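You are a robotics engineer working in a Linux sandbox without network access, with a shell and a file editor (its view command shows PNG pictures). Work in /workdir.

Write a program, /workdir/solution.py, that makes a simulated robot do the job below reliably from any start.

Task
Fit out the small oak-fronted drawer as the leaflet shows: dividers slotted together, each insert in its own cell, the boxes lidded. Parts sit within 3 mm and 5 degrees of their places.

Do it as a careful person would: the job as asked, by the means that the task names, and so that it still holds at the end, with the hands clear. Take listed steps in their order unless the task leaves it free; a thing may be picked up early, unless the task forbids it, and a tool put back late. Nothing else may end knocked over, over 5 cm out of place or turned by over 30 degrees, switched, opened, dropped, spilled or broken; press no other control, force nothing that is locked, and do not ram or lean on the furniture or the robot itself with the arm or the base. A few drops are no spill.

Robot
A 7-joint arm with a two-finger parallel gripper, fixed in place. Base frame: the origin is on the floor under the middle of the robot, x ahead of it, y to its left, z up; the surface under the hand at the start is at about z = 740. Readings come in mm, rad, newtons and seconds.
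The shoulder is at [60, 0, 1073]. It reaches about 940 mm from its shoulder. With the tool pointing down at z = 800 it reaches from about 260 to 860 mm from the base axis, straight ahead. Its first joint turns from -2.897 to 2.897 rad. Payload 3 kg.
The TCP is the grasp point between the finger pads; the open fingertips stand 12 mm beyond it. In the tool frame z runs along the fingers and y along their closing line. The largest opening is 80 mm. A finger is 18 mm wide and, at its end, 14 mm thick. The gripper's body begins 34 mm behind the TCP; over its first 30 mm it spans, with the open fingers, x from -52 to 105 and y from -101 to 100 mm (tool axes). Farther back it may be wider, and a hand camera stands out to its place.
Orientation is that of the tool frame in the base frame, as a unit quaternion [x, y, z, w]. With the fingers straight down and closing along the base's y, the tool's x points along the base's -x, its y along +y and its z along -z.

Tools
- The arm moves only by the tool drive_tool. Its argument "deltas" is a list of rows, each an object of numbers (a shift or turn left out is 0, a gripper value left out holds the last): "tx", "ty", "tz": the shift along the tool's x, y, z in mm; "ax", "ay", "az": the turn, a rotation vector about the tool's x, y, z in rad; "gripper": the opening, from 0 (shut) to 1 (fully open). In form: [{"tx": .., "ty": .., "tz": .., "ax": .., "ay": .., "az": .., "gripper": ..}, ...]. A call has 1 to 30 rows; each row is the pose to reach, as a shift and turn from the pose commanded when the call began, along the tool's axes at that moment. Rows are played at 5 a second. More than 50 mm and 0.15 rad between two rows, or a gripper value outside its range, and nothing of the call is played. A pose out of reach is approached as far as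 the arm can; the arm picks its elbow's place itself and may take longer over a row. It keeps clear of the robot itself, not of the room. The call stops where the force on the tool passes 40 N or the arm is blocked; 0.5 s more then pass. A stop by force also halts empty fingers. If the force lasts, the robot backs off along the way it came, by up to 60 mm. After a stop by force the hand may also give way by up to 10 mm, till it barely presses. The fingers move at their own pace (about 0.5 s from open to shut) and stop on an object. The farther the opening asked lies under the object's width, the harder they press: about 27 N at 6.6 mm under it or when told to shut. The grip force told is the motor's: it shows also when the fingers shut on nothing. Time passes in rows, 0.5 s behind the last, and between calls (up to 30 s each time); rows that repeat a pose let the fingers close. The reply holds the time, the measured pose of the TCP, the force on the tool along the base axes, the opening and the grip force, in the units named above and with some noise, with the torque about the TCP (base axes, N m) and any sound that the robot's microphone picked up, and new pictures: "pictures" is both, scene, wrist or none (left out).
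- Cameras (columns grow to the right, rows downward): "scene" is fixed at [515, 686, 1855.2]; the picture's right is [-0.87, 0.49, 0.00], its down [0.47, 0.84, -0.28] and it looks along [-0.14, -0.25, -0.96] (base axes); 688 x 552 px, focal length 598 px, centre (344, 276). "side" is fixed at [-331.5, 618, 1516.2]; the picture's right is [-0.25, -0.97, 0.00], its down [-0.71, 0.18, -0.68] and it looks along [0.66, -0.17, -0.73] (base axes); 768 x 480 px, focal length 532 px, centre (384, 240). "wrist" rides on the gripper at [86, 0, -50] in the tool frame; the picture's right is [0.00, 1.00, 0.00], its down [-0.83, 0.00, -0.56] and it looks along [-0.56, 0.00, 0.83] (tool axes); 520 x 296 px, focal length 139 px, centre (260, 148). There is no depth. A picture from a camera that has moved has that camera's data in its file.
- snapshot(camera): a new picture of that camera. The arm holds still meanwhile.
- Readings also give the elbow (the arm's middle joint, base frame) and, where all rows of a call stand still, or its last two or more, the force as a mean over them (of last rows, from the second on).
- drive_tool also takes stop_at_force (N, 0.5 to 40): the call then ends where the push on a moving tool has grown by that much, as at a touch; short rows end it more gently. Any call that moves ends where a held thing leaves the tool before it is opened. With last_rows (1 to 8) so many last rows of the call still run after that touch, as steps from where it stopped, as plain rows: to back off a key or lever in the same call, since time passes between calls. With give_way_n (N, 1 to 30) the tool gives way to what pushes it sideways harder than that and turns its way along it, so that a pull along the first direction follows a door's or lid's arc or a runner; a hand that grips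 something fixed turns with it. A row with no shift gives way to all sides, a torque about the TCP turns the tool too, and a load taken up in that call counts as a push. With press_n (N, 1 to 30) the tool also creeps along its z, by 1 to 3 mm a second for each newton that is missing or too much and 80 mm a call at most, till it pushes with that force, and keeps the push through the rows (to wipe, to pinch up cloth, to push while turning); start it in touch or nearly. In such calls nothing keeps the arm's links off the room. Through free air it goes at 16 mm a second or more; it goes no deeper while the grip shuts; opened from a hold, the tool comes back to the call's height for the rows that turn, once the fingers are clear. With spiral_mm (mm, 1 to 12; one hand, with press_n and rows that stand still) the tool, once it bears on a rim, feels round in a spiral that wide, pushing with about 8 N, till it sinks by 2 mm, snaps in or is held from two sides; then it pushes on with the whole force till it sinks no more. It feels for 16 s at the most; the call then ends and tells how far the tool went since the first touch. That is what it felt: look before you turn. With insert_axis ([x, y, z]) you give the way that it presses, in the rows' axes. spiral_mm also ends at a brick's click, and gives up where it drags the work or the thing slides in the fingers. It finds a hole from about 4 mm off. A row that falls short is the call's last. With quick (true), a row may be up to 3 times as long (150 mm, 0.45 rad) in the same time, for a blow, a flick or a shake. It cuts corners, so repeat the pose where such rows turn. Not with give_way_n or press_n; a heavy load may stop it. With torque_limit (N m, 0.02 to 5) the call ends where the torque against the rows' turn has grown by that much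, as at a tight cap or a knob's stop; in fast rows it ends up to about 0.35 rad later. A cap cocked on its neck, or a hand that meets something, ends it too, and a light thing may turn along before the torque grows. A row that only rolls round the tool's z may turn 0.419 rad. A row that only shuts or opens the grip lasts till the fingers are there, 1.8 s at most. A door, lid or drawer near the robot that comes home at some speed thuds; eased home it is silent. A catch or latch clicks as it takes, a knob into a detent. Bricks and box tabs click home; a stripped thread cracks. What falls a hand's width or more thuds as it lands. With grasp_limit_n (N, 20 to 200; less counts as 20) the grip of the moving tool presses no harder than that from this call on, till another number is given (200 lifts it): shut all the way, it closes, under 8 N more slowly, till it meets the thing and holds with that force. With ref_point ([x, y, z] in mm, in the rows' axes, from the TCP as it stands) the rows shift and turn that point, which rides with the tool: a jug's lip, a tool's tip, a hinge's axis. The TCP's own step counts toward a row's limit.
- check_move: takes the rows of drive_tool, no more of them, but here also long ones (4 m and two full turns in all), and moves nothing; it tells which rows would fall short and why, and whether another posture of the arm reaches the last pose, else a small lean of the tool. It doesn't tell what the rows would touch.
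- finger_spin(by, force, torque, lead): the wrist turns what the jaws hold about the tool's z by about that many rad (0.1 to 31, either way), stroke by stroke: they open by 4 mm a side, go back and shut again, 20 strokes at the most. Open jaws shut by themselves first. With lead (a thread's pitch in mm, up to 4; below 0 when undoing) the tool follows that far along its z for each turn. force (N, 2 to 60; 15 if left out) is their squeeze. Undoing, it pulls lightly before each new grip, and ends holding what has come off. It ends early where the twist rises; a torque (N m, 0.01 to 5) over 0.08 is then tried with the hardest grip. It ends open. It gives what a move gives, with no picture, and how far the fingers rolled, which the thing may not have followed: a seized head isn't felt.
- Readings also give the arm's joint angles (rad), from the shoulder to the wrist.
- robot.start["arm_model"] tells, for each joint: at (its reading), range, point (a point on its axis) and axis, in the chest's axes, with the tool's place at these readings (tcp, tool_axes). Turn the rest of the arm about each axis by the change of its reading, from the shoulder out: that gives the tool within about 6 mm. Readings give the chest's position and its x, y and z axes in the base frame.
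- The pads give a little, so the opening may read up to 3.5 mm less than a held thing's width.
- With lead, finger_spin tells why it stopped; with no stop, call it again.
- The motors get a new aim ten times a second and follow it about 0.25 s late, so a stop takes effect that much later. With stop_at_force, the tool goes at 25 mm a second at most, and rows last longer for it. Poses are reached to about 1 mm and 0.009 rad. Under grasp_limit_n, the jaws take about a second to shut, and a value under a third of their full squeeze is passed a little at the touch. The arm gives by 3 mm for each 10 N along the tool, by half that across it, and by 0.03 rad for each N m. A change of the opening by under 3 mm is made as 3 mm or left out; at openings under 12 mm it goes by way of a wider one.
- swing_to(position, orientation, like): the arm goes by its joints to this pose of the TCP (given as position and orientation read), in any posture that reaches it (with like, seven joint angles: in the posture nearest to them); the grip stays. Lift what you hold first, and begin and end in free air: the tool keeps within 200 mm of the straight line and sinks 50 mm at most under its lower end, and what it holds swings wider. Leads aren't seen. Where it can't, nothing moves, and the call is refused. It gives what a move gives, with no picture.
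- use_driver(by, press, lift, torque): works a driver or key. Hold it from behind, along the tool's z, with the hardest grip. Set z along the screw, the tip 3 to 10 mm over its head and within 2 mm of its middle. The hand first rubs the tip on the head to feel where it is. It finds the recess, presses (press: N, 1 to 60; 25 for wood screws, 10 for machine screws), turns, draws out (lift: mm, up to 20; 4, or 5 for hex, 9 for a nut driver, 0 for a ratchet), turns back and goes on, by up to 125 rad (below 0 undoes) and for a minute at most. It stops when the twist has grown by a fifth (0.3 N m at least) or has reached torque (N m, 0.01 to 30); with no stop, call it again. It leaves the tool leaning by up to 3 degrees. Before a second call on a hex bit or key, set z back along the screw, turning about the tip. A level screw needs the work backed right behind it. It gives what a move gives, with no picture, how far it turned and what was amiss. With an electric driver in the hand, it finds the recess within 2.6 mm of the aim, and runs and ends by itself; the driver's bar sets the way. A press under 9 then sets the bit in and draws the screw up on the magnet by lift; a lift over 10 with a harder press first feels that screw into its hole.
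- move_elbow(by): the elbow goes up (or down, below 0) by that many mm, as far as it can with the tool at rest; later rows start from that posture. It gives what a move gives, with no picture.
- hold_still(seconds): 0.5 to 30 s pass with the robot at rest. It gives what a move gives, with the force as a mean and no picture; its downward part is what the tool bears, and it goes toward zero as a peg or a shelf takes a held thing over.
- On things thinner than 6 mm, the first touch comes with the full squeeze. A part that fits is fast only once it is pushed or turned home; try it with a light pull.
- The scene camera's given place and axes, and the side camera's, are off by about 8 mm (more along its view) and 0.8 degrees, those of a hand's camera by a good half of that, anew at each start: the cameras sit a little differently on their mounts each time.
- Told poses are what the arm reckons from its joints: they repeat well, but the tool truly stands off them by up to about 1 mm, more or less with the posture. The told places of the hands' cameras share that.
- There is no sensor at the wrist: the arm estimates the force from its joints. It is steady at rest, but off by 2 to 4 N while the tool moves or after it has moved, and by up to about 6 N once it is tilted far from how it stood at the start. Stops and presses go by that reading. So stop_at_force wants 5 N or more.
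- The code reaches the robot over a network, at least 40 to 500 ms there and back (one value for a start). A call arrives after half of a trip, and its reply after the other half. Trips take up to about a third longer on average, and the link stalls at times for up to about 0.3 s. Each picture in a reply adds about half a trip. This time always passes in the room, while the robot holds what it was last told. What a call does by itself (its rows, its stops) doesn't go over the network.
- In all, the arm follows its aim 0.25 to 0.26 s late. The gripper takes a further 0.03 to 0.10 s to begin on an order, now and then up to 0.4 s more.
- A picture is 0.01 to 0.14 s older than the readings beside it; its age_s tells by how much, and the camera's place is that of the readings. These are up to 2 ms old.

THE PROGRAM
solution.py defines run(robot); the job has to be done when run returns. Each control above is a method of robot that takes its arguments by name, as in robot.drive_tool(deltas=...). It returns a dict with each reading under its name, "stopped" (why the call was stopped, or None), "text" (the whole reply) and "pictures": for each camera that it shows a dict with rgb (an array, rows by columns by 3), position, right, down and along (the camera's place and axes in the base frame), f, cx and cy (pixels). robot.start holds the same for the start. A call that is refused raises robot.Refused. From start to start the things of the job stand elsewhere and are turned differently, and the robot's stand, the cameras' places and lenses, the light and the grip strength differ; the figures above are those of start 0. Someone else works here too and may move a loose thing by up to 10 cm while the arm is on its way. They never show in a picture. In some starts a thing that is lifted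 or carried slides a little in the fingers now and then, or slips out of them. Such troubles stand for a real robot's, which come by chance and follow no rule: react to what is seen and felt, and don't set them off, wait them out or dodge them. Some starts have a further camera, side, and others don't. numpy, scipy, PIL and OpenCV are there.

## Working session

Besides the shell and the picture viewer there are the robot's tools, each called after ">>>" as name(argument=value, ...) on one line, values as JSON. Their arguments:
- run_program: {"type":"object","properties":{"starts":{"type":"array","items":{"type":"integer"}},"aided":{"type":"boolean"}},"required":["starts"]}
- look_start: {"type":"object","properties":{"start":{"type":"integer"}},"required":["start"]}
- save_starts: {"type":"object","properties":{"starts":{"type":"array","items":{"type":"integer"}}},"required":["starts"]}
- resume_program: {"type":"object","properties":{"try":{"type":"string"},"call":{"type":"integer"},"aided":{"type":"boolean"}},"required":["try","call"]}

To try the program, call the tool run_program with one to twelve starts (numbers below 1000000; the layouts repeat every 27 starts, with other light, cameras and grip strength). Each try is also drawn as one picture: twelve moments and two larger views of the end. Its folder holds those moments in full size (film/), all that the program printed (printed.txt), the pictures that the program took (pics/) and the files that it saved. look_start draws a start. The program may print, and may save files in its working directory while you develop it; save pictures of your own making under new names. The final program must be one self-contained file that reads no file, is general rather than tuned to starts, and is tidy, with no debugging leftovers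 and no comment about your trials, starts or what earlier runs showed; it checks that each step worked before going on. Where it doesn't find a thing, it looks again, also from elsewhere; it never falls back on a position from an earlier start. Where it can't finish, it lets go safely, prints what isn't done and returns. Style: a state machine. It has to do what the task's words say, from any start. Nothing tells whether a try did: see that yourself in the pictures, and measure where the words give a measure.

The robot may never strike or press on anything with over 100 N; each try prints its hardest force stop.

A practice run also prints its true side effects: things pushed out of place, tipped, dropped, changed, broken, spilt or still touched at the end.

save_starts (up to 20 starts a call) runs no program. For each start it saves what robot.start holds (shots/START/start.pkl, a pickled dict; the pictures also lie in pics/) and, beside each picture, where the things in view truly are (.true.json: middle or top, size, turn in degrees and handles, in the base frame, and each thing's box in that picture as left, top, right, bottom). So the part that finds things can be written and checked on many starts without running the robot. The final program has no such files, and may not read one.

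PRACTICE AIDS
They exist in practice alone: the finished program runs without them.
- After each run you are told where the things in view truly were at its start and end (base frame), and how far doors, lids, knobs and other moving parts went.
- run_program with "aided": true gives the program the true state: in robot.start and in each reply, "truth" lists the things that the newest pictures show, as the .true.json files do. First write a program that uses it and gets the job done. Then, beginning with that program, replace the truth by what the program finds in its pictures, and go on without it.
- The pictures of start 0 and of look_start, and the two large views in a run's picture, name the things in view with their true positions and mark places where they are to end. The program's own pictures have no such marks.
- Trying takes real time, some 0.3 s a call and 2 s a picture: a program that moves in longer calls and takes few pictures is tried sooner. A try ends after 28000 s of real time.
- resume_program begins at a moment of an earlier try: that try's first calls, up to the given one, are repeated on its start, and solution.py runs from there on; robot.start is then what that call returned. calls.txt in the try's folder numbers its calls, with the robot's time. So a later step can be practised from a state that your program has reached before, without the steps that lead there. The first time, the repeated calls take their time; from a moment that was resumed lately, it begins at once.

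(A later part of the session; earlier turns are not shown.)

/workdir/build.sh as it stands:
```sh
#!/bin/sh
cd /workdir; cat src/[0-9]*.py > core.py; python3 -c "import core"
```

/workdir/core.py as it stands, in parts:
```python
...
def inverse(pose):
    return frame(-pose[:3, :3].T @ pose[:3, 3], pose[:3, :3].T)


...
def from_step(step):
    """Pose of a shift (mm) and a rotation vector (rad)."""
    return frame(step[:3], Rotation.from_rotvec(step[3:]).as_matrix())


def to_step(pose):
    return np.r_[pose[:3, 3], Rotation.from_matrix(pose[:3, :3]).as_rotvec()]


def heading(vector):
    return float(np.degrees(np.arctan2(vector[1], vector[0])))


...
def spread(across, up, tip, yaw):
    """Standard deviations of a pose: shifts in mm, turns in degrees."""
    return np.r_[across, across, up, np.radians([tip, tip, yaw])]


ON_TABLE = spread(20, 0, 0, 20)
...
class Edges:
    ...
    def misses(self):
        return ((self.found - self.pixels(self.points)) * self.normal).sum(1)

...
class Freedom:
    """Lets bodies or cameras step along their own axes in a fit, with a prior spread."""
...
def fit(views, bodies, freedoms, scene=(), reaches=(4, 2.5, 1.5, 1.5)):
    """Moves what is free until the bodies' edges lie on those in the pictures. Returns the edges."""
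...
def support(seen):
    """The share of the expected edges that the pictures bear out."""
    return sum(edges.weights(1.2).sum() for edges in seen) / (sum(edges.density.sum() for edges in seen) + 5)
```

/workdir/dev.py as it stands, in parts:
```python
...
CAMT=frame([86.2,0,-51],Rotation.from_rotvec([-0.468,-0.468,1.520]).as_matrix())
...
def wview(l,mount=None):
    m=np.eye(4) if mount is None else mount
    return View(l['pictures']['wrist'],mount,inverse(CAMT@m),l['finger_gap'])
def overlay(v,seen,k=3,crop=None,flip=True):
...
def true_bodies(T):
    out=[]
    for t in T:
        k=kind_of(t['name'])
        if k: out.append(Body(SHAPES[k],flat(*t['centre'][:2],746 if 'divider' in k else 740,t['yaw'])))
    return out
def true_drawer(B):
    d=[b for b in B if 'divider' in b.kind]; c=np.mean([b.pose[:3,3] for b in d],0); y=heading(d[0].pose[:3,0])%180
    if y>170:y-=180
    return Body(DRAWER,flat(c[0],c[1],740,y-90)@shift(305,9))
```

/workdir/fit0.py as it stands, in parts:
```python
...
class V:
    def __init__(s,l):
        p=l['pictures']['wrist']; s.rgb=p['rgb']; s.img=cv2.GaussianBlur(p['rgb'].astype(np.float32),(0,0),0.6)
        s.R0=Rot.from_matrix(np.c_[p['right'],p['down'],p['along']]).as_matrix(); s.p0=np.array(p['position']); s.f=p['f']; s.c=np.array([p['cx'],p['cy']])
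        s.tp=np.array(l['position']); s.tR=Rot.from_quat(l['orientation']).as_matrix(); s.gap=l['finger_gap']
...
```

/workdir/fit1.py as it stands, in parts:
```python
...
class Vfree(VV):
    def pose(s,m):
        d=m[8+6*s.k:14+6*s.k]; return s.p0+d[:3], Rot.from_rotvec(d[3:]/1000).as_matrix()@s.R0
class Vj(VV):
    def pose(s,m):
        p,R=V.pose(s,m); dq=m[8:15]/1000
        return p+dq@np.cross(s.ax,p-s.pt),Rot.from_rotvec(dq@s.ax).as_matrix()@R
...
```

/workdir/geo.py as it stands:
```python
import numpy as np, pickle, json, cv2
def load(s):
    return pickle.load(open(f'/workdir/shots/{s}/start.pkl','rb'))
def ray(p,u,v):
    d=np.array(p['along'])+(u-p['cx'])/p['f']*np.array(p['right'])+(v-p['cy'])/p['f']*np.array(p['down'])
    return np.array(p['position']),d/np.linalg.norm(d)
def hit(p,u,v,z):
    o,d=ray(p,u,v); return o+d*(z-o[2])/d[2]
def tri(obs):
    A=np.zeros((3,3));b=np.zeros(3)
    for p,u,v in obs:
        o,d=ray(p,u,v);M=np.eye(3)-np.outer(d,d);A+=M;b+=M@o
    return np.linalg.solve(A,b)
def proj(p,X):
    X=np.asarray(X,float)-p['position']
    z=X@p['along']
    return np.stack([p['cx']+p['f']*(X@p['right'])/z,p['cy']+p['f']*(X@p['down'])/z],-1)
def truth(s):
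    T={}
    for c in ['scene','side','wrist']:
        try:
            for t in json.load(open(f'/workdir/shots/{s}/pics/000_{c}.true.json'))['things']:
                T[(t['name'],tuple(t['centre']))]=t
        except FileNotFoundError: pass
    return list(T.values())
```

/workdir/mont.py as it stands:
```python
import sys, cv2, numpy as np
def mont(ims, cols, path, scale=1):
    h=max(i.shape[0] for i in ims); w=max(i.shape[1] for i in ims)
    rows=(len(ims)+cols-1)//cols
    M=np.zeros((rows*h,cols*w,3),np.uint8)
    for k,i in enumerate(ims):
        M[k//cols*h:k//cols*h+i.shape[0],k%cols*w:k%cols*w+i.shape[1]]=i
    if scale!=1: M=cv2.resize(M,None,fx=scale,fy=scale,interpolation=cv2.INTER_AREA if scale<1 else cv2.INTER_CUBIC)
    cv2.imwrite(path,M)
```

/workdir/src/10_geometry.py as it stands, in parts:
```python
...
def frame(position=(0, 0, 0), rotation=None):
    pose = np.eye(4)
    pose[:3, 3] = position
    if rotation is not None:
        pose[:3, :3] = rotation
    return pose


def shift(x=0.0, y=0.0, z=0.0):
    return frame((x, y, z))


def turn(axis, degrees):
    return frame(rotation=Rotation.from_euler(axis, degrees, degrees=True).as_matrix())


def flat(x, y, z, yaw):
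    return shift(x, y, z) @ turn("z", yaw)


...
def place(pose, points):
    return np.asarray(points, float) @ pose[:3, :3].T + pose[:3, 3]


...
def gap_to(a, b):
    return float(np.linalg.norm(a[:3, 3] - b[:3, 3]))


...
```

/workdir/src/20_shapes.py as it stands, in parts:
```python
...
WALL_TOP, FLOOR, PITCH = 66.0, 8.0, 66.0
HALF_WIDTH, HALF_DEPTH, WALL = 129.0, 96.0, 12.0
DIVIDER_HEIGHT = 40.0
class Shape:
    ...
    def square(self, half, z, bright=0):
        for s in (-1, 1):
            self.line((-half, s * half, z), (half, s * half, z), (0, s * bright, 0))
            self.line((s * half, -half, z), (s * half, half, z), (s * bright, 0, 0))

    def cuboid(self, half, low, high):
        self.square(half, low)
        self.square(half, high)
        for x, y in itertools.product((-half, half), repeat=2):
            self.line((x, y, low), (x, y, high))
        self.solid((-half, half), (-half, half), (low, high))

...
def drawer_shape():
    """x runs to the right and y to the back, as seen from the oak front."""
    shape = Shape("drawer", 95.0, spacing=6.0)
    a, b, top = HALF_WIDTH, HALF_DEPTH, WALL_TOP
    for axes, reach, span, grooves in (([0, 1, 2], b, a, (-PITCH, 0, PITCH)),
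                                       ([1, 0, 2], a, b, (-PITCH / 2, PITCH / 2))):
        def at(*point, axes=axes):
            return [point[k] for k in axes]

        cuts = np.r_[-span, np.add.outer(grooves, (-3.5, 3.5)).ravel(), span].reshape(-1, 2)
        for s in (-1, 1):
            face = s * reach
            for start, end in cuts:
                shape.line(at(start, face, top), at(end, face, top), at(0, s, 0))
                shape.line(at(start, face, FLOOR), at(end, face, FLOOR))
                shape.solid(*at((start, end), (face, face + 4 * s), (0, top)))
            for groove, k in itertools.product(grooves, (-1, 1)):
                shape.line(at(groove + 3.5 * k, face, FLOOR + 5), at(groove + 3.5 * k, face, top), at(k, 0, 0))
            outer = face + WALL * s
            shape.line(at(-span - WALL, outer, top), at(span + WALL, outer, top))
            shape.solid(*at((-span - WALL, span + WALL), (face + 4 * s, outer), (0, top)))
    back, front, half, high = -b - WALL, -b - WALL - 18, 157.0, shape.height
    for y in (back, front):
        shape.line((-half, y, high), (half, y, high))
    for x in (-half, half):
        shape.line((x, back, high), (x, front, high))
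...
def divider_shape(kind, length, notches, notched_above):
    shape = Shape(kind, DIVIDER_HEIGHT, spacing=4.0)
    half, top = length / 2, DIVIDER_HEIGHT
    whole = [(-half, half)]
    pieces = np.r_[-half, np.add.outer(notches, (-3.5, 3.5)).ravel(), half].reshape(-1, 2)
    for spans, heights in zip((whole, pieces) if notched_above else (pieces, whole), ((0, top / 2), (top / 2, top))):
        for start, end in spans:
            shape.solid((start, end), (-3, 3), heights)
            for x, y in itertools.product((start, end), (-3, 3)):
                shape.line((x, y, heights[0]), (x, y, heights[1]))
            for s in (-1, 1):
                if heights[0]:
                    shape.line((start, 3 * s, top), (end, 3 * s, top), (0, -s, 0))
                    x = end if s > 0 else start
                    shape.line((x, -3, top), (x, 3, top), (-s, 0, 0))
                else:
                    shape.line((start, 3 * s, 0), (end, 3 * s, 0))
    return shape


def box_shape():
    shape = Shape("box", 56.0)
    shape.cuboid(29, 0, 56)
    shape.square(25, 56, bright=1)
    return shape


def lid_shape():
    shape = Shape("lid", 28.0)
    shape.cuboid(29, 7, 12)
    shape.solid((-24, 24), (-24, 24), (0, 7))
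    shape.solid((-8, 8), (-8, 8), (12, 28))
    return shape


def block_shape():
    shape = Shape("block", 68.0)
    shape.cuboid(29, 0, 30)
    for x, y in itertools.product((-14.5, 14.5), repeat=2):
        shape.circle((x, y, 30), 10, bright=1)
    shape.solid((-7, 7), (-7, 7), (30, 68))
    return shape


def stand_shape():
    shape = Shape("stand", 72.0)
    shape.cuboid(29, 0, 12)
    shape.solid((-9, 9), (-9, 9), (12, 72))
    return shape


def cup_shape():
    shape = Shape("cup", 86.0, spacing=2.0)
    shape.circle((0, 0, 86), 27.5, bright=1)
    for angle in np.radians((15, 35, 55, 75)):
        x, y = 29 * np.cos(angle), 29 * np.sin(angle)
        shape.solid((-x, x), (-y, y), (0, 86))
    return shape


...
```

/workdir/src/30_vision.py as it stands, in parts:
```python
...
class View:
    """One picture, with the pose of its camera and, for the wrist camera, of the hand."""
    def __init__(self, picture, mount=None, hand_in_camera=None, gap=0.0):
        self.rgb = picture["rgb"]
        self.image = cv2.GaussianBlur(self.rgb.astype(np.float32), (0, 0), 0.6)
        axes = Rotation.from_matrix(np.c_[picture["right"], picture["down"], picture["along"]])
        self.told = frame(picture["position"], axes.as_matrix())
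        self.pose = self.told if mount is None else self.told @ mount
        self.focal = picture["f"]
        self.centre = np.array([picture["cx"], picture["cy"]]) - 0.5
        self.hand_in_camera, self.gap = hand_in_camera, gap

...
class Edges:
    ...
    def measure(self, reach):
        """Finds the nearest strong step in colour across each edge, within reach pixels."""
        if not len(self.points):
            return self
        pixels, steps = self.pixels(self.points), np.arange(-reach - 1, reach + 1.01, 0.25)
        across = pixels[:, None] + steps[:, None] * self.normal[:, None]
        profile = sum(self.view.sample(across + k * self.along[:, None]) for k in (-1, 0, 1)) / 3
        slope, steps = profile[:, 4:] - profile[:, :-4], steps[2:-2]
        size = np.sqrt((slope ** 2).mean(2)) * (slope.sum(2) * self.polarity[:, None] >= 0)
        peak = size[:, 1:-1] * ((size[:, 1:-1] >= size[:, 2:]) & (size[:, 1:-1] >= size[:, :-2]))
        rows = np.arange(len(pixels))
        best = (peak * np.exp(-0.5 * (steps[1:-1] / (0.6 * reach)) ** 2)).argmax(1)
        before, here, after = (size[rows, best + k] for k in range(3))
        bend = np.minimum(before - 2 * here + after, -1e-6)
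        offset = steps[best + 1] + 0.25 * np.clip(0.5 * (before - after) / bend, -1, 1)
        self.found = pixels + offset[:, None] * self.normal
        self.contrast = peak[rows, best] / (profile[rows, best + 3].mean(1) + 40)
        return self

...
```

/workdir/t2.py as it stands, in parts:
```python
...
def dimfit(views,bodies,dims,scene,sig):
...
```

View /workdir/v/a.png

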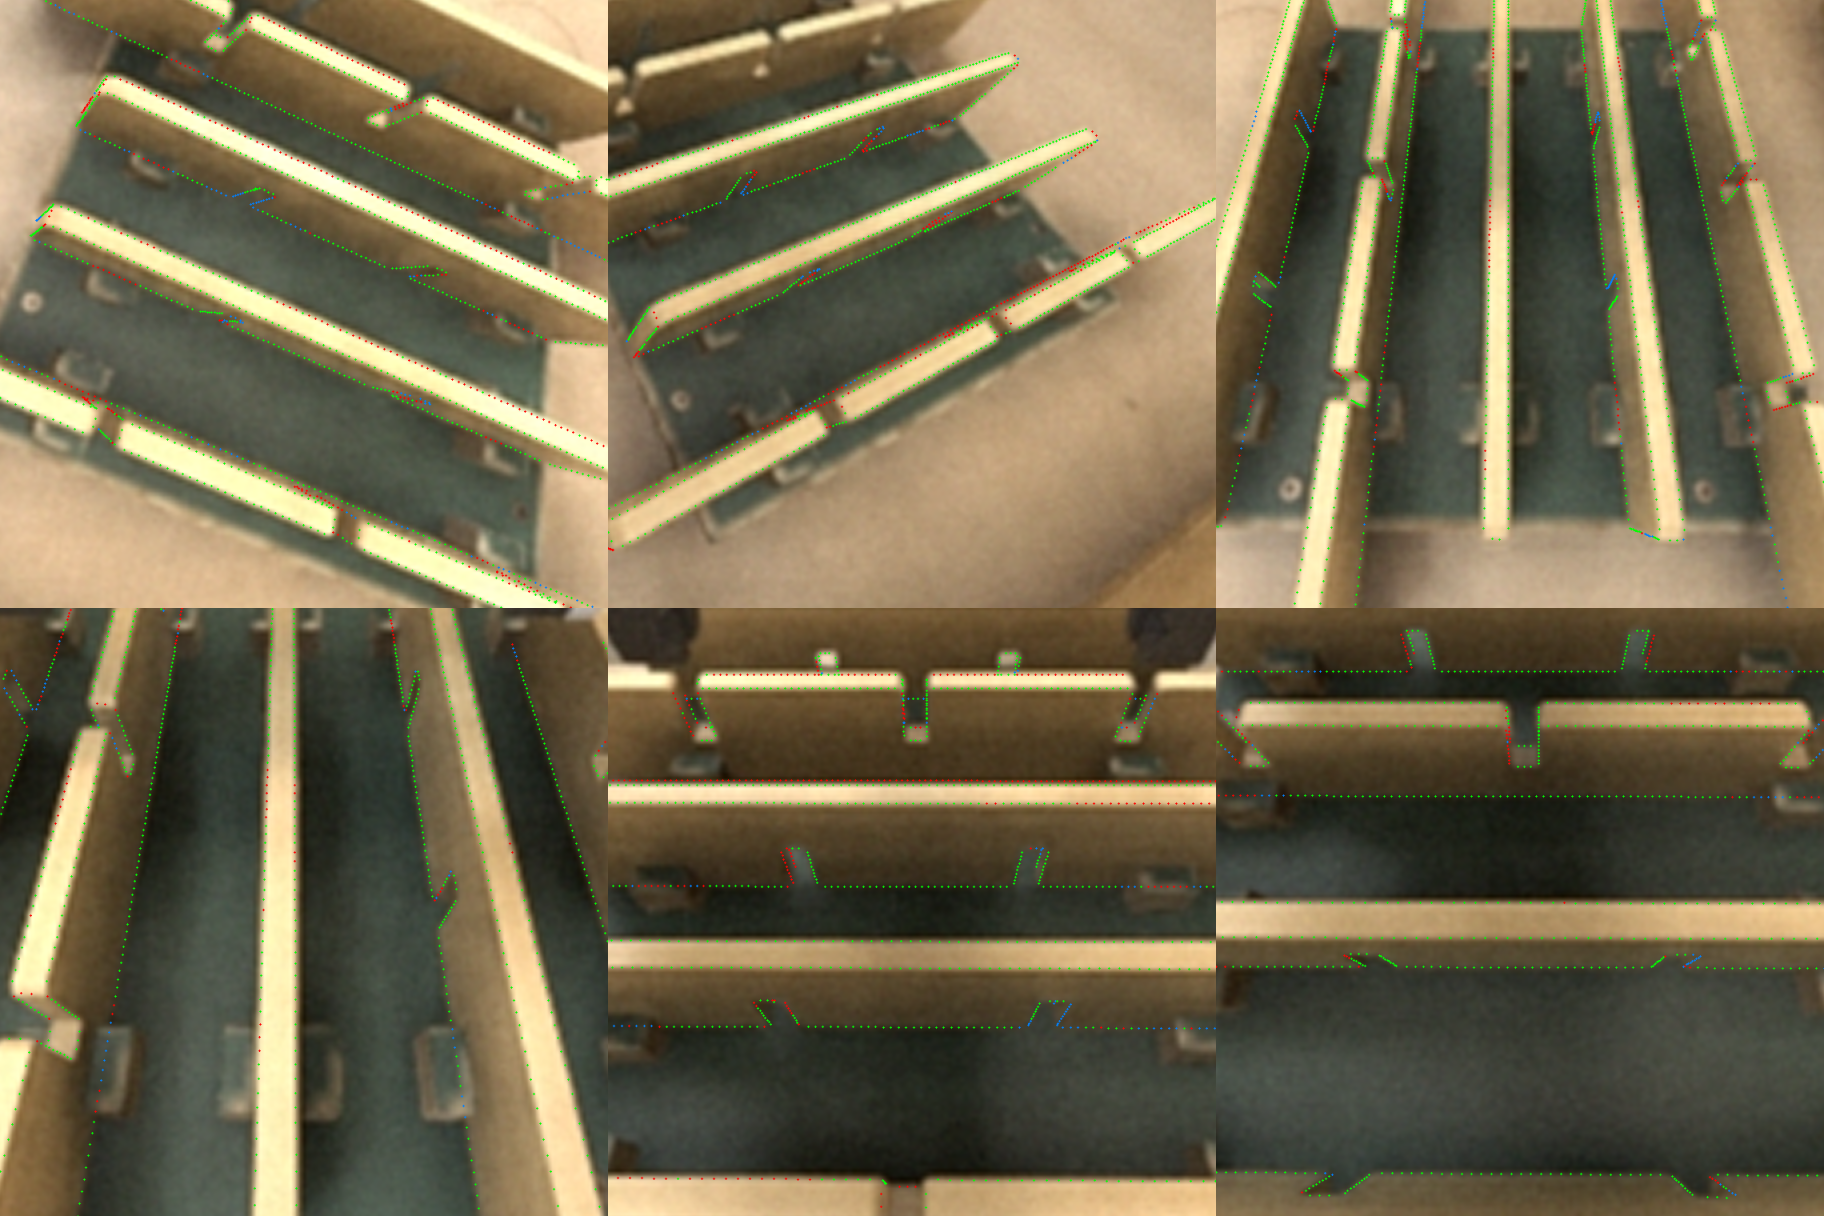

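```bash
cd /workdir; cat > t3.py <<'EOF'
from t2 import *
import core
L4=pickle.load(open('runs/004_start0/log.pkl','rb')); L5=pickle.load(open('runs/005_start0/log.pkl','rb'))
print([t['size'] for t in geo.truth(0)])
for g in (1,1.5,2.2):
    def W(l,m=None):
        v=wview(l,m); v.image=cv2.GaussianBlur(255*(v.rgb.astype(np.float32)/255)**g,(0,0),.6); return v
    B=true_bodies(geo.truth(0)); D=true_drawer(B)
    views=[W(l) for t,l in L4[12:16]]+[W(l) for t,l in L5 if t=='drawer']
    fm=Freedom(views,spread(4,4,.6,.6)); fit(views,[D],[fm,Freedom([D],ON_TABLE)],reaches=(8,6,4,3))
    mount=inverse(views[0].told)@views[0].pose
    fm=Freedom(views,spread(4,4,.6,.6)); 
    seen=fit(views,[D],[fm,Freedom([D],spread(20,1,0,20))]+[Freedom([v],spread(.6,.6,.12,.12)) for v in views])
    mount=mount@from_step(fm.step*fm.sigma); print('g',g,to_step(mount)*[1,1,1,1e3,1e3,1e3], D.pose[:3,3],heading(D.pose[:3,0]),support(seen),np.median(np.abs(np.concatenate([e.misses()[e.contrast>.06] for e in seen]))))
    pv=[W(l,mount) for t,l in L5 if t in('part','lidside')]
    parts=[b for b in B if 'divider' not in b.kind]
    dims=dict(box=dict(h=29.01,H=56.01,i=25.01),lid=dict(h=29.01,lo=7.01,H=12.03),block=dict(h=29.01,H=30.01,o=15.5,r=10.5),stand=dict(h=29.01,H=12.01),cup=dict(H=86.01,r=27.5))
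    dimfit(pv,parts,dims,[D],spread(.8,.8,.15,.15))
    rv=[W(l,mount) for t,l in L5 if t=='rack']+[W(l,mount) for t,l in L4[16:20] if 'wrist' in l['pictures']]
    dims={'long divider':dict(L=132.51,H=40.01,w=3.01,n=3.51,nd=20.005),'short divider':dict(L=99.51,H=40.01,w=3.01,n=3.51,nd=20.005)}
    dv=[b for b in B if 'divider' in b.kind]
    seen=dimfit(rv,dv,dims,[D],spread(.8,.8,.15,.15))
ims=[cv2.resize(L4[i][1]['pictures']['wrist']['rgb'][::-1,::-1,::-1][y:y+90,x:x+130],None,fx=6,fy=6,interpolation=cv2.INTER_CUBIC) for i,x,y in [(18,195,90),(19,195,130),(19,300,130),(19,90,130)]]
mont(ims,2,'v/a.png')
EOF
python3 t3.py
```

```text
[[265.0, 6.0, 40.0], [265.0, 6.0, 40.0], [199.0, 6.0, 40.0], [199.0, 6.0, 40.0], [199.0, 6.0, 40.0], [58.0, 58.0, 56.0], [58.0, 58.0, 28.0], [58.0, 58.0, 56.0], [58.0, 58.0, 28.0], [58.0, 58.0, 56.0], [58.0, 58.0, 28.0], [58.0, 58.0, 86.0], [58.0, 58.0, 68.0], [58.0, 58.0, 86.0], [58.0, 58.0, 68.0], [58.0, 58.0, 72.0]]
g 1 [-2.62 -0.66 -1.16 12.39  4.36 -4.97] [359.85 501.41 741.01] -44.793724375162924 0.731570003846284 0.17669468061718957
{'box': {'h': 29.48, 'H': 56.29, 'i': 25.8}, 'lid': {'h': 29.39, 'lo': 6.0, 'H': 11.61}, 'block': {'h': 29.53, 'H': 30.12, 'o': 16.35, 'r': 10.59}, 'stand': {'h': 29.35, 'H': 14.1}, 'cup': {'H': 87.14, 'r': 28.35}} bias 0.629814094357697
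{'long divider': {'L': 132.45, 'H': 39.54, 'w': 2.89, 'n': 3.57, 'nd': 18.97}, 'short divider': {'L': 99.29, 'H': 39.67, 'w': 2.89, 'n': 3.63, 'nd': 20.47}} bias 0.6509885041584272
g 1.5 [-2.63 -0.66 -1.18 12.28  4.38 -4.53] [359.84 501.43 741.05] -44.815651459233464 0.779577853325385 0.17828601649607473
{'box': {'h': 29.29, 'H': 55.97, 'i': 25.64}, 'lid': {'h': 29.2, 'lo': 6.11, 'H': 11.62}, 'block': {'h': 29.35, 'H': 29.97, 'o': 16.24, 'r': 10.54}, 'stand': {'h': 29.2, 'H': 13.87}, 'cup': {'H': 86.66, 'r': 28.2}} bias 0.3219777003629159
{'long divider': {'L': 132.48, 'H': 39.4, 'w': 2.87, 'n': 3.58, 'nd': 18.83}, 'short divider': {'L': 99.32, 'H': 39.5, 'w': 2.87, 'n': 3.61, 'nd': 20.2}} bias 0.3534954974602772
g 2.2 [-2.63 -0.65 -1.18 12.19  4.39 -4.12] [359.84 501.48 741.08] -44.83602670473811 0.787130447353908 0.19915010000386216
{'box': {'h': 29.1, 'H': 55.64, 'i': 25.48}, 'lid': {'h': 29.03, 'lo': 6.08, 'H': 11.5}, 'block': {'h': 29.16, 'H': 29.79, 'o': 16.12, 'r': 10.5}, 'stand': {'h': 29.09, 'H': 13.45}, 'cup': {'H': 86.2, 'r': 28.01}} bias 0.11732170815382381
{'long divider': {'L': 132.59, 'H': 39.37, 'w': 2.87, 'n': 3.57, 'nd': 18.76}, 'short divider': {'L': 99.39, 'H': 39.44, 'w': 2.86, 'n': 3.6, 'nd': 20.08}} bias 0.1349200171329166
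```

View /workdir/v/a.png

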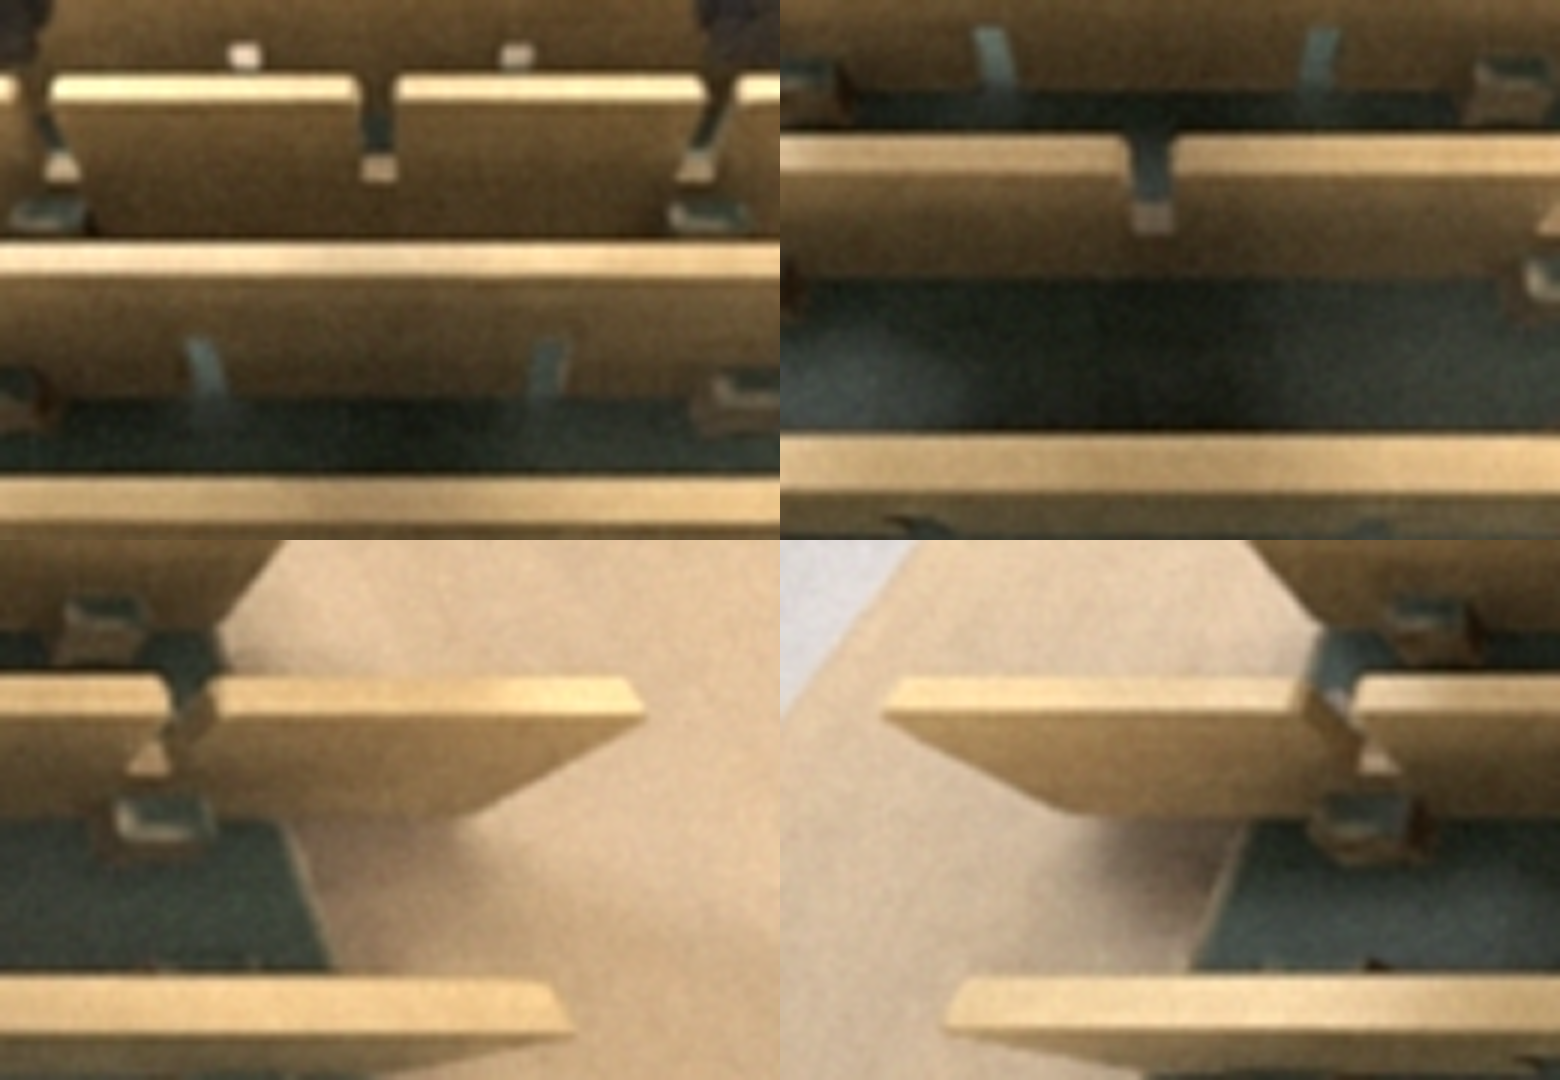

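```bash
cd /workdir; sed -i "s|s.img=cv2.GaussianBlur(p\['rgb'\].astype(np.float32),(0,0),0.6)|s.img=cv2.GaussianBlur(255*(p['rgb'].astype(np.float32)/255)**2.2,(0,0),0.6)|" fit0.py; python3 fit0.py | tail -6; python3 fit1.py | sed -n 7,12p; python3 -c "
from dev import *
L4=pickle.load(open('runs/004_start0/log.pkl','rb')); L5=pickle.load(open('runs/005_start0/log.pkl','rb'))
mont([cv2.resize(L4[i][1]['pictures']['wrist']['rgb'][::-1,::-1,::-1],None,fx=3,fy=3,interpolation=cv2.INTER_CUBIC) for i in (14,15)],1,'v/a.png')"
```

```text
n 8564 med 0.2959396677794134 m [-2.508 -0.481 -1.057 11.753  3.999 -5.787  0.     0.   ]
{'x': 360.27, 'y': 501.48, 'yaw': -44.77, 'a': 128.17, 'b': 95.41, 'w': 11.86, 'H': 67.9, 'F': 10.76, 'pw': 155.79, 'pt': 18.51, 'pH': 96.9, 'g': 7.29, 'pitch': 65.56, 'gd': 4.0}
{'floor': (1678, 0.2), 'groove': (2419, 0.3), 'itop': (1431, 0.36), 'otop': (1281, 0.35), 'pend': (71, 0.73), 'pjoin': (597, 0.21), 'ptop': (969, 0.48), 'pvert': (118, 0.2)}
n 8568 med 0.2932952111822812 m [-2.52  -0.531 -1.382 11.41   4.07  -5.979  3.014  0.078]
{'x': 360.28, 'y': 501.44, 'yaw': -44.77, 'a': 128.0, 'b': 95.32, 'w': 11.82, 'H': 67.93, 'F': 10.76, 'pw': 155.58, 'pt': 18.65, 'pH': 96.99, 'g': 7.3, 'pitch': 65.49, 'gd': 4.0}
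{'floor': (1681, 0.2), 'groove': (2415, 0.3), 'itop': (1434, 0.37), 'otop': (1281, 0.36), 'pend': (71, 0.68), 'pjoin': (599, 0.2), 'ptop': (969, 0.51), 'pvert': (118, 0.18)}
n 8413 med 0.16380996027994216 m [  4.524  -0.013  -1.219  11.329 -41.913  61.795  -2.182  -0.537  40.78    3.575   1.548  -0.761   0.941  -1.274 -79.578]
{'x': 339.0, 'y': 514.42, 'yaw': -42.49, 'a': 129.58, 'b': 96.38, 'w': 11.68, 'H': 65.94, 'F': 8.23, 'pw': 157.27, 'pt': 18.42, 'pH': 95.53, 'g': 7.42, 'pitch': 66.24, 'gd': 4.0}
{'floor': (1656, 0.13), 'groove': (2382, 0.18), 'itop': (1411, 0.16), 'otop': (1254, 0.13), 'pend': (71, 0.19), 'pjoin': (578, 0.13), 'ptop': (946, 0.32), 'pvert': (115, 0.2)}
n 8428 med 0.14314177737535483 m [  0.      0.      0.      0.      0.      0.     -5.872  -1.871 -15.026  10.053  -0.623 -10.03   14.004  45.284 -17.788   9.104  -0.886  -7.747   9.681  46.33  -18.48   10.712  -0.91   -7.636
  13.165  45.129 -26.203  10.23   -1.14    7.066  10.414  46.408 -17.261  11.477  -1.154  -6.376  12.886  44.771 -15.697  10.076  -1.057  -9.528  13.501  46.157 -16.471   9.378  -1.091  -8.8
   9.095  46.36  -19.871   9.521  -0.928   0.131  14.707  47.022 -22.71   11.739  -0.689   7.125   8.504  45.695 -23.647  11.451  -0.985   5.571  11.351  46.231 -23.804  14.36   -0.942   8.862
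```

View /workdir/v/a.png

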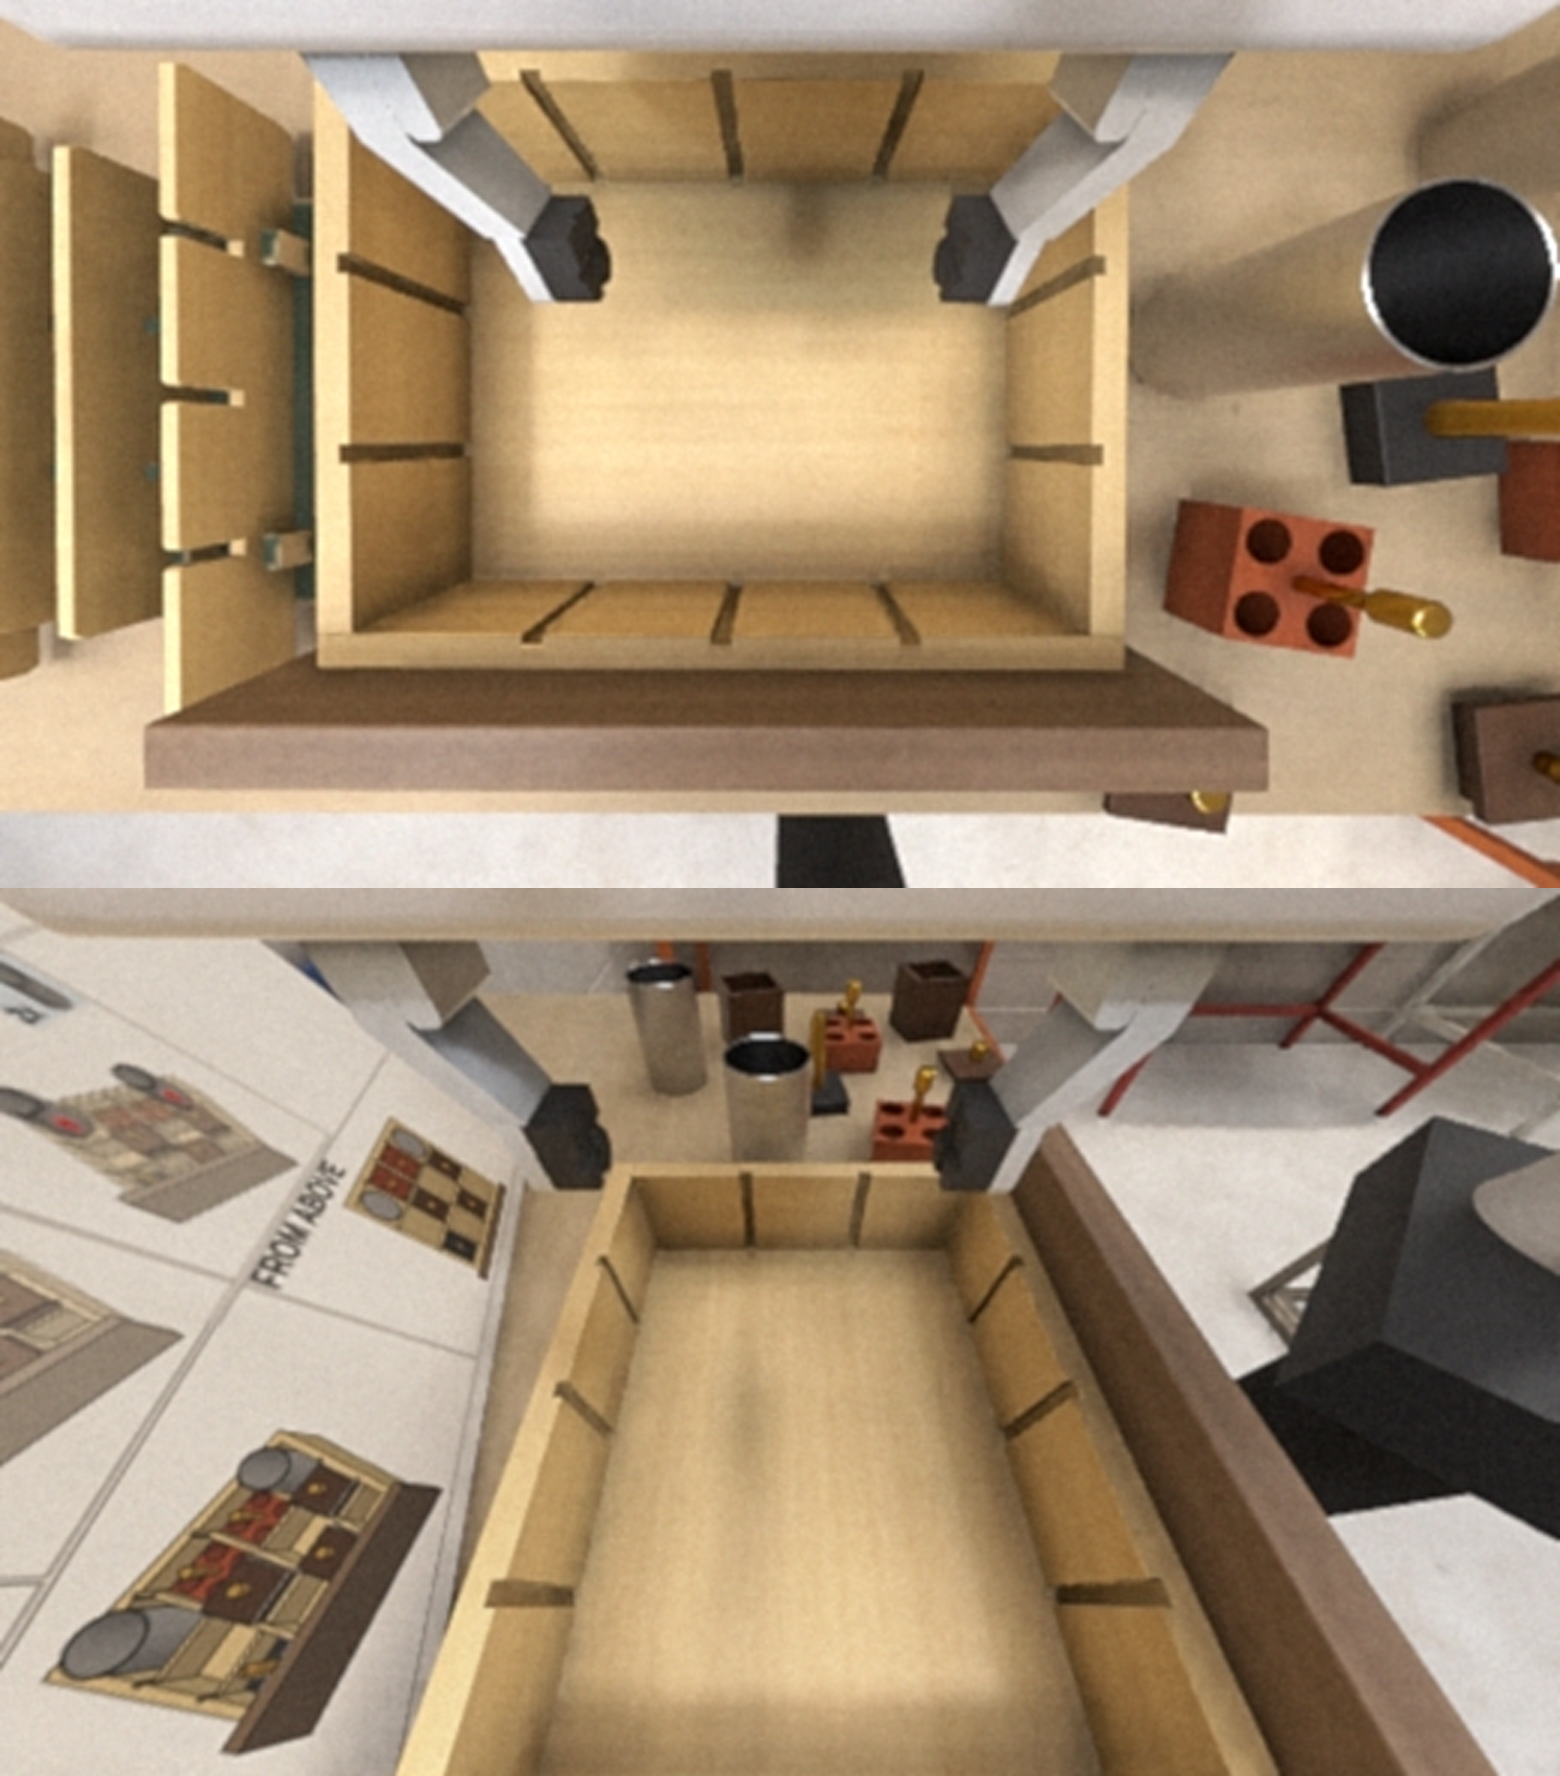

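```bash
cd /workdir; python3 - <<'EOF'
import re
s=open('src/20_shapes.py').read()
s=s.replace("(-3.5, 3.5)).ravel(), span]","(-GROOVE, GROOVE)).ravel(), span]").replace("groove + 3.5 * k","groove + GROOVE * k")
s=s.replace("HALF_WIDTH, HALF_DEPTH, WALL = 129.0, 96.0, 12.0","HALF_WIDTH, HALF_DEPTH, WALL, GROOVE = 129.0, 96.0, 12.0, 3.65")
s=s.replace("(-3.5, 3.5)).ravel(), half]","(-GROOVE, GROOVE)).ravel(), half]")
s=s.replace("shape.square(25, 56","shape.square(25.5, 56").replace("cuboid(29, 7, 12)","cuboid(29, 6, 11.6)").replace("(-24, 24), (-24, 24), (0, 7)","(-24.5, 24.5), (-24.5, 24.5), (0, 6)")
s=s.replace("(-14.5, 14.5)","(-16, 16)").replace("(x, y, 30), 10,","(x, y, 30), 10.5,").replace("cuboid(29, 0, 12)","cuboid(29, 0, 13.5)").replace("(12, 72)","(13.5, 72)").replace("86), 27.5","86), 27.8")
open('src/20_shapes.py','w').write(s)
s=open('src/30_vision.py').read()
s=s.replace("cv2.GaussianBlur(self.rgb.astype(np.float32), (0, 0), 0.6)","cv2.GaussianBlur((self.rgb.astype(np.float32) / 255) ** 2.2, (0, 0), 0.6)")
s=s.replace("peak[rows, best] / (profile[rows, best + 3].mean(1) + 40)","peak[rows, best] / (profile[rows, best + 3].mean(1) + 0.03) / 2.5")
open('src/30_vision.py','w').write(s)
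EOF
cat > src/50_arm.py <<'EOF'
# ---------------------------------------------------------------------- arm

SHOULDER = np.array([60.0, 0.0, 1073.0])
STEP_KEYS = ("tx", "ty", "tz", "ax", "ay", "az")


def hand_pose(point, yaw, tilt=0.0):
    """Fingers down at a point. The camera looks toward yaw; tilt leans the fingers that way."""
    return flat(*point, yaw) @ turn("y", 180 - tilt)


def bearing(pose):
    return heading(pose[:3, 3] - SHOULDER)


def hand_yaw(pose):
    """The hand's yaw, unwrapped to where the last joint has it."""
    low = bearing(pose) - 135
    return (heading(pose[:3, 1]) - 90 - low) % 360 + low


def reachable(pose):
    """Whether the arm gets there with its elbow up and some room to spare."""
    hub = place(pose, (0, 0, -207)) - SHOULDER
    out = hub - pose[:3, 2] * (hub @ pose[:3, 2])
    wrist = hub - 88 * out / np.linalg.norm(out)
    return (np.linalg.norm(wrist) < 706 and np.hypot(*hub[:2]) > 290
            and -85 < hand_yaw(pose) - bearing(pose) < 175)


def between(a, b, step=40.0):
    """Poses from a (left out) to b, turning the way that the last joint allows."""
    yaws = hand_yaw(a), hand_yaw(b)
    tips = [to_step(turn("z", -yaw) @ pose @ turn("y", 180))[3:] for yaw, pose in zip(yaws, (a, b))]
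    angle = np.hypot(np.radians(yaws[1] - yaws[0]), np.linalg.norm(tips[1] - tips[0]))
    count = int(np.ceil(max(gap_to(a, b) / step, angle / 0.125, 1)))
    return [flat(*(a[:3, 3] * (1 - k) + b[:3, 3] * k), yaws[0] * (1 - k) + yaws[1] * k)
            @ from_step(np.r_[0, 0, 0, tips[0] * (1 - k) + tips[1] * k]) @ turn("y", 180)
            for k in np.arange(1, count + 1) / count]


class Arm:
    """The robot's tools in terms of poses in the base frame."""

    def __init__(self, robot):
        self.robot = robot
        self.mount = np.eye(4)
        self.camera_samples = []
        self.read(robot.start)

    def read(self, reply):
        self.reply = reply
        self.pose = frame(reply["position"], Rotation.from_quat(reply["orientation"]).as_matrix())
        self.gap = reply["finger_gap"]
        self.force = np.array(reply["contact_force"], float)
        self.stopped = reply["stopped"]

    def play(self, poses, opening=None, **options):
        """Plays poses as rows, reckoned from where the hand is. False if the call was stopped."""
        for first in range(0, len(poses), 30):
            rows = [dict(zip(STEP_KEYS, map(float, to_step(inverse(self.pose) @ pose))))
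                    for pose in poses[first:first + 30]]
            if opening is not None:
                for row in rows:
                    row["gripper"] = float(np.clip(opening / 80, 0, 1))
            self.read(self.robot.drive_tool(deltas=rows, **options))
            if self.stopped:
                return False
        return True

    def move(self, *targets, step=40.0, **options):
        """Goes through the targets in straight lines. False if the last was not reached."""
        poses = [self.pose]
        for target in targets:
            poses += between(poses[-1], target, step)
        return self.play(poses[1:] + poses[-1:], **options) and gap_to(self.pose, targets[-1]) < 5

    def grip(self, opening):
        self.play([self.pose] * 3, opening=opening)

    def view(self, camera="wrist"):
        """A view of the newest picture, or of a new one."""
        if camera not in self.reply["pictures"]:
            self.reply = dict(self.reply, pictures=self.robot.snapshot(camera=camera)["pictures"])
        picture = self.reply["pictures"][camera]
        if camera != "wrist":
            return View(picture)
        view = View(picture, self.mount, gap=self.gap)
        self.camera_samples.append(to_step(inverse(self.pose) @ view.told))
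        view.hand_in_camera = inverse(self.camera)
        return view

    @property
    def camera(self):
        """The wrist camera's pose in the tool frame."""
        return from_step(np.mean(self.camera_samples, 0)) @ self.mount


EOF
./build.sh
cat > exp.py <<'EOF'
from dev import *
class LArm(Arm):
    log=[]
    def read(s,r):
        super().read(r); LArm.log.append(dict(r))
def savelog(**k): pickle.dump((LArm.log,k),open('log.pkl','wb'))
def deg(T): return to_step(T)*[1,1,1,1e3,1e3,1e3]
def calibrate(arm,D):
    views=[]; b=bearing(D.pose); c=D.pose[:3,3]; vy=heading(D.pose[:3,1])
    for yaw,tilt,h in ((-70,-15,205),(0,-25,215),(80,-10,200),(155,-20,215)):
        T=hand_pose((0,0,0),vy+yaw,tilt); cam=T@CAMT; 
        eye=c+[0,0,h]-cam[:3,2]*[1,1,0]*60
        T[:3,3]=eye-cam[:3,3]
        ok=arm.move(T,pictures='wrist'); views.append(arm.view()); print(ok,reachable(T),T[:3,3],arm.reply['joint angles'])
    fm=Freedom(views,spread(4,4,.6,.6)); fit(views,[D],[fm,Freedom([D],ON_TABLE)],reaches=(8,6,4,3))
    arm.mount=inverse(views[0].told)@views[0].pose
    fm=Freedom(views,spread(4,4,.6,.6))
    seen=fit(views,[D],[fm,Freedom([D],ON_TABLE)]+[Freedom([v],spread(.6,.6,.12,.12)) for v in views])
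    arm.mount=arm.mount@from_step(fm.step*fm.sigma); print('mount',deg(arm.mount),D.pose[:3,3],heading(D.pose[:3,0]),support(seen))
    return views
def settle(arm,T,tol=.35,rtol=2.5,n=8):
    for i in range(n):
        e=deg(inverse(T)@arm.pose)
        if max(abs(e[:2]))<tol and abs(e[5])<rtol: break
        arm.play([T]*2)
    e=deg(inverse(T)@arm.pose); print('settle',i,e)
EOF
cat > solution.py <<'EOF'
import sys; sys.path.insert(0,'/workdir')
from exp import *
def run(robot):
    arm=LArm(robot); B=true_bodies(robot.start['truth']); D=true_drawer(B); vy=heading(D.pose[:3,1])
    calibrate(arm,D)
    dv=sorted([b for b in B if 'divider' in b.kind],key=lambda b:gap_to(b.pose,D.pose)); d=dv[0]
    G=hand_pose(d.pose[:3,3]+[0,0,38],vy)@shift(17)
    arm.move(shift(z=120)@G,shift(z=50)@G,opening=80,pictures='wrist'); v=arm.view()
    seen=fit([v],dv,[Freedom([b],spread(3,0,0,1)) for b in dv],scene=[D]); print('rack',d.pose[:3,3],heading(d.pose[:3,0]),support(seen))
    ims=[overlay(v,seen)]
    G=hand_pose(d.pose[:3,3]+[0,0,38],heading(d.pose[:3,0]))@shift(17)
    arm.move(G,opening=24,step=15); settle(arm,G)
    v=arm.view(); seen=fit([v],dv,[Freedom([b],spread(3,0,0,1)) for b in dv],scene=[D]); ims.append(overlay(v,seen))
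    print('pre',deg(inverse(arm.pose)@d.pose@turn('y',180)))
    arm.grip(0); print(arm.gap,arm.force,arm.reply['grip_force']); rel=inverse(v.pose)@d.pose
    arm.move(shift(z=25)@arm.pose,step=8); print(arm.force); arm.move(shift(z=70)@arm.pose,pictures='wrist'); v=arm.view()
    d.pose=v.pose@rel
    seen=fit([v],[d],[Freedom([d],[1,1,1,.004,.004,.01],pivot=(0,0,38))]); ims.append(overlay(v,seen)); rel=inverse(v.pose)@d.pose
    print('held',deg(arm.camera@rel@turn('y',180)),support(seen))
    goal=D.pose@flat(0,33,WALL_TOP+4,180)
    T=goal@inverse(arm.camera@rel)
    arm.move(shift(z=40)@T,T,pictures='wrist')
    for k in range(2):
        v=arm.view(); d.pose=v.pose@rel
        seen=fit([v],[d],[Freedom([d],[1,1,1,.004,.004,.01],pivot=(0,0,38))]); rel=inverse(v.pose)@d.pose
        print('held',deg(arm.camera@rel@turn('y',180)),support(seen))
        p0=v.pose.copy(); s2=fit([v],[D],[Freedom([v],spread(1,1,.2,.2))],scene=[d]); print('view',deg(inverse(p0)@v.pose),support(s2))
        ims.append(overlay(v,s2)); d.pose=v.pose@rel
        print('off',deg(inverse(goal)@d.pose))
        T=goal@inverse(d.pose)@arm.pose; settle(arm,T)
    mont(ims,2,'ov.png',.66); pickle.dump((T,D.pose,rel,arm.mount,arm.camera_samples),open('/workdir/state.pkl','wb'))
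    for k in range(8):
        arm.play([shift(z=-1)@arm.pose,shift(z=-2)@arm.pose]+[shift(z=-2)@arm.pose]*3,stop_at_force=6)
        print(deg(inverse(T)@arm.pose),arm.force,arm.reply['ft_torque'],arm.stopped)
        if arm.stopped: break
    arm.view('scene'); arm.view('wrist')
    savelog()
EOF
```

```text
(no output)
```

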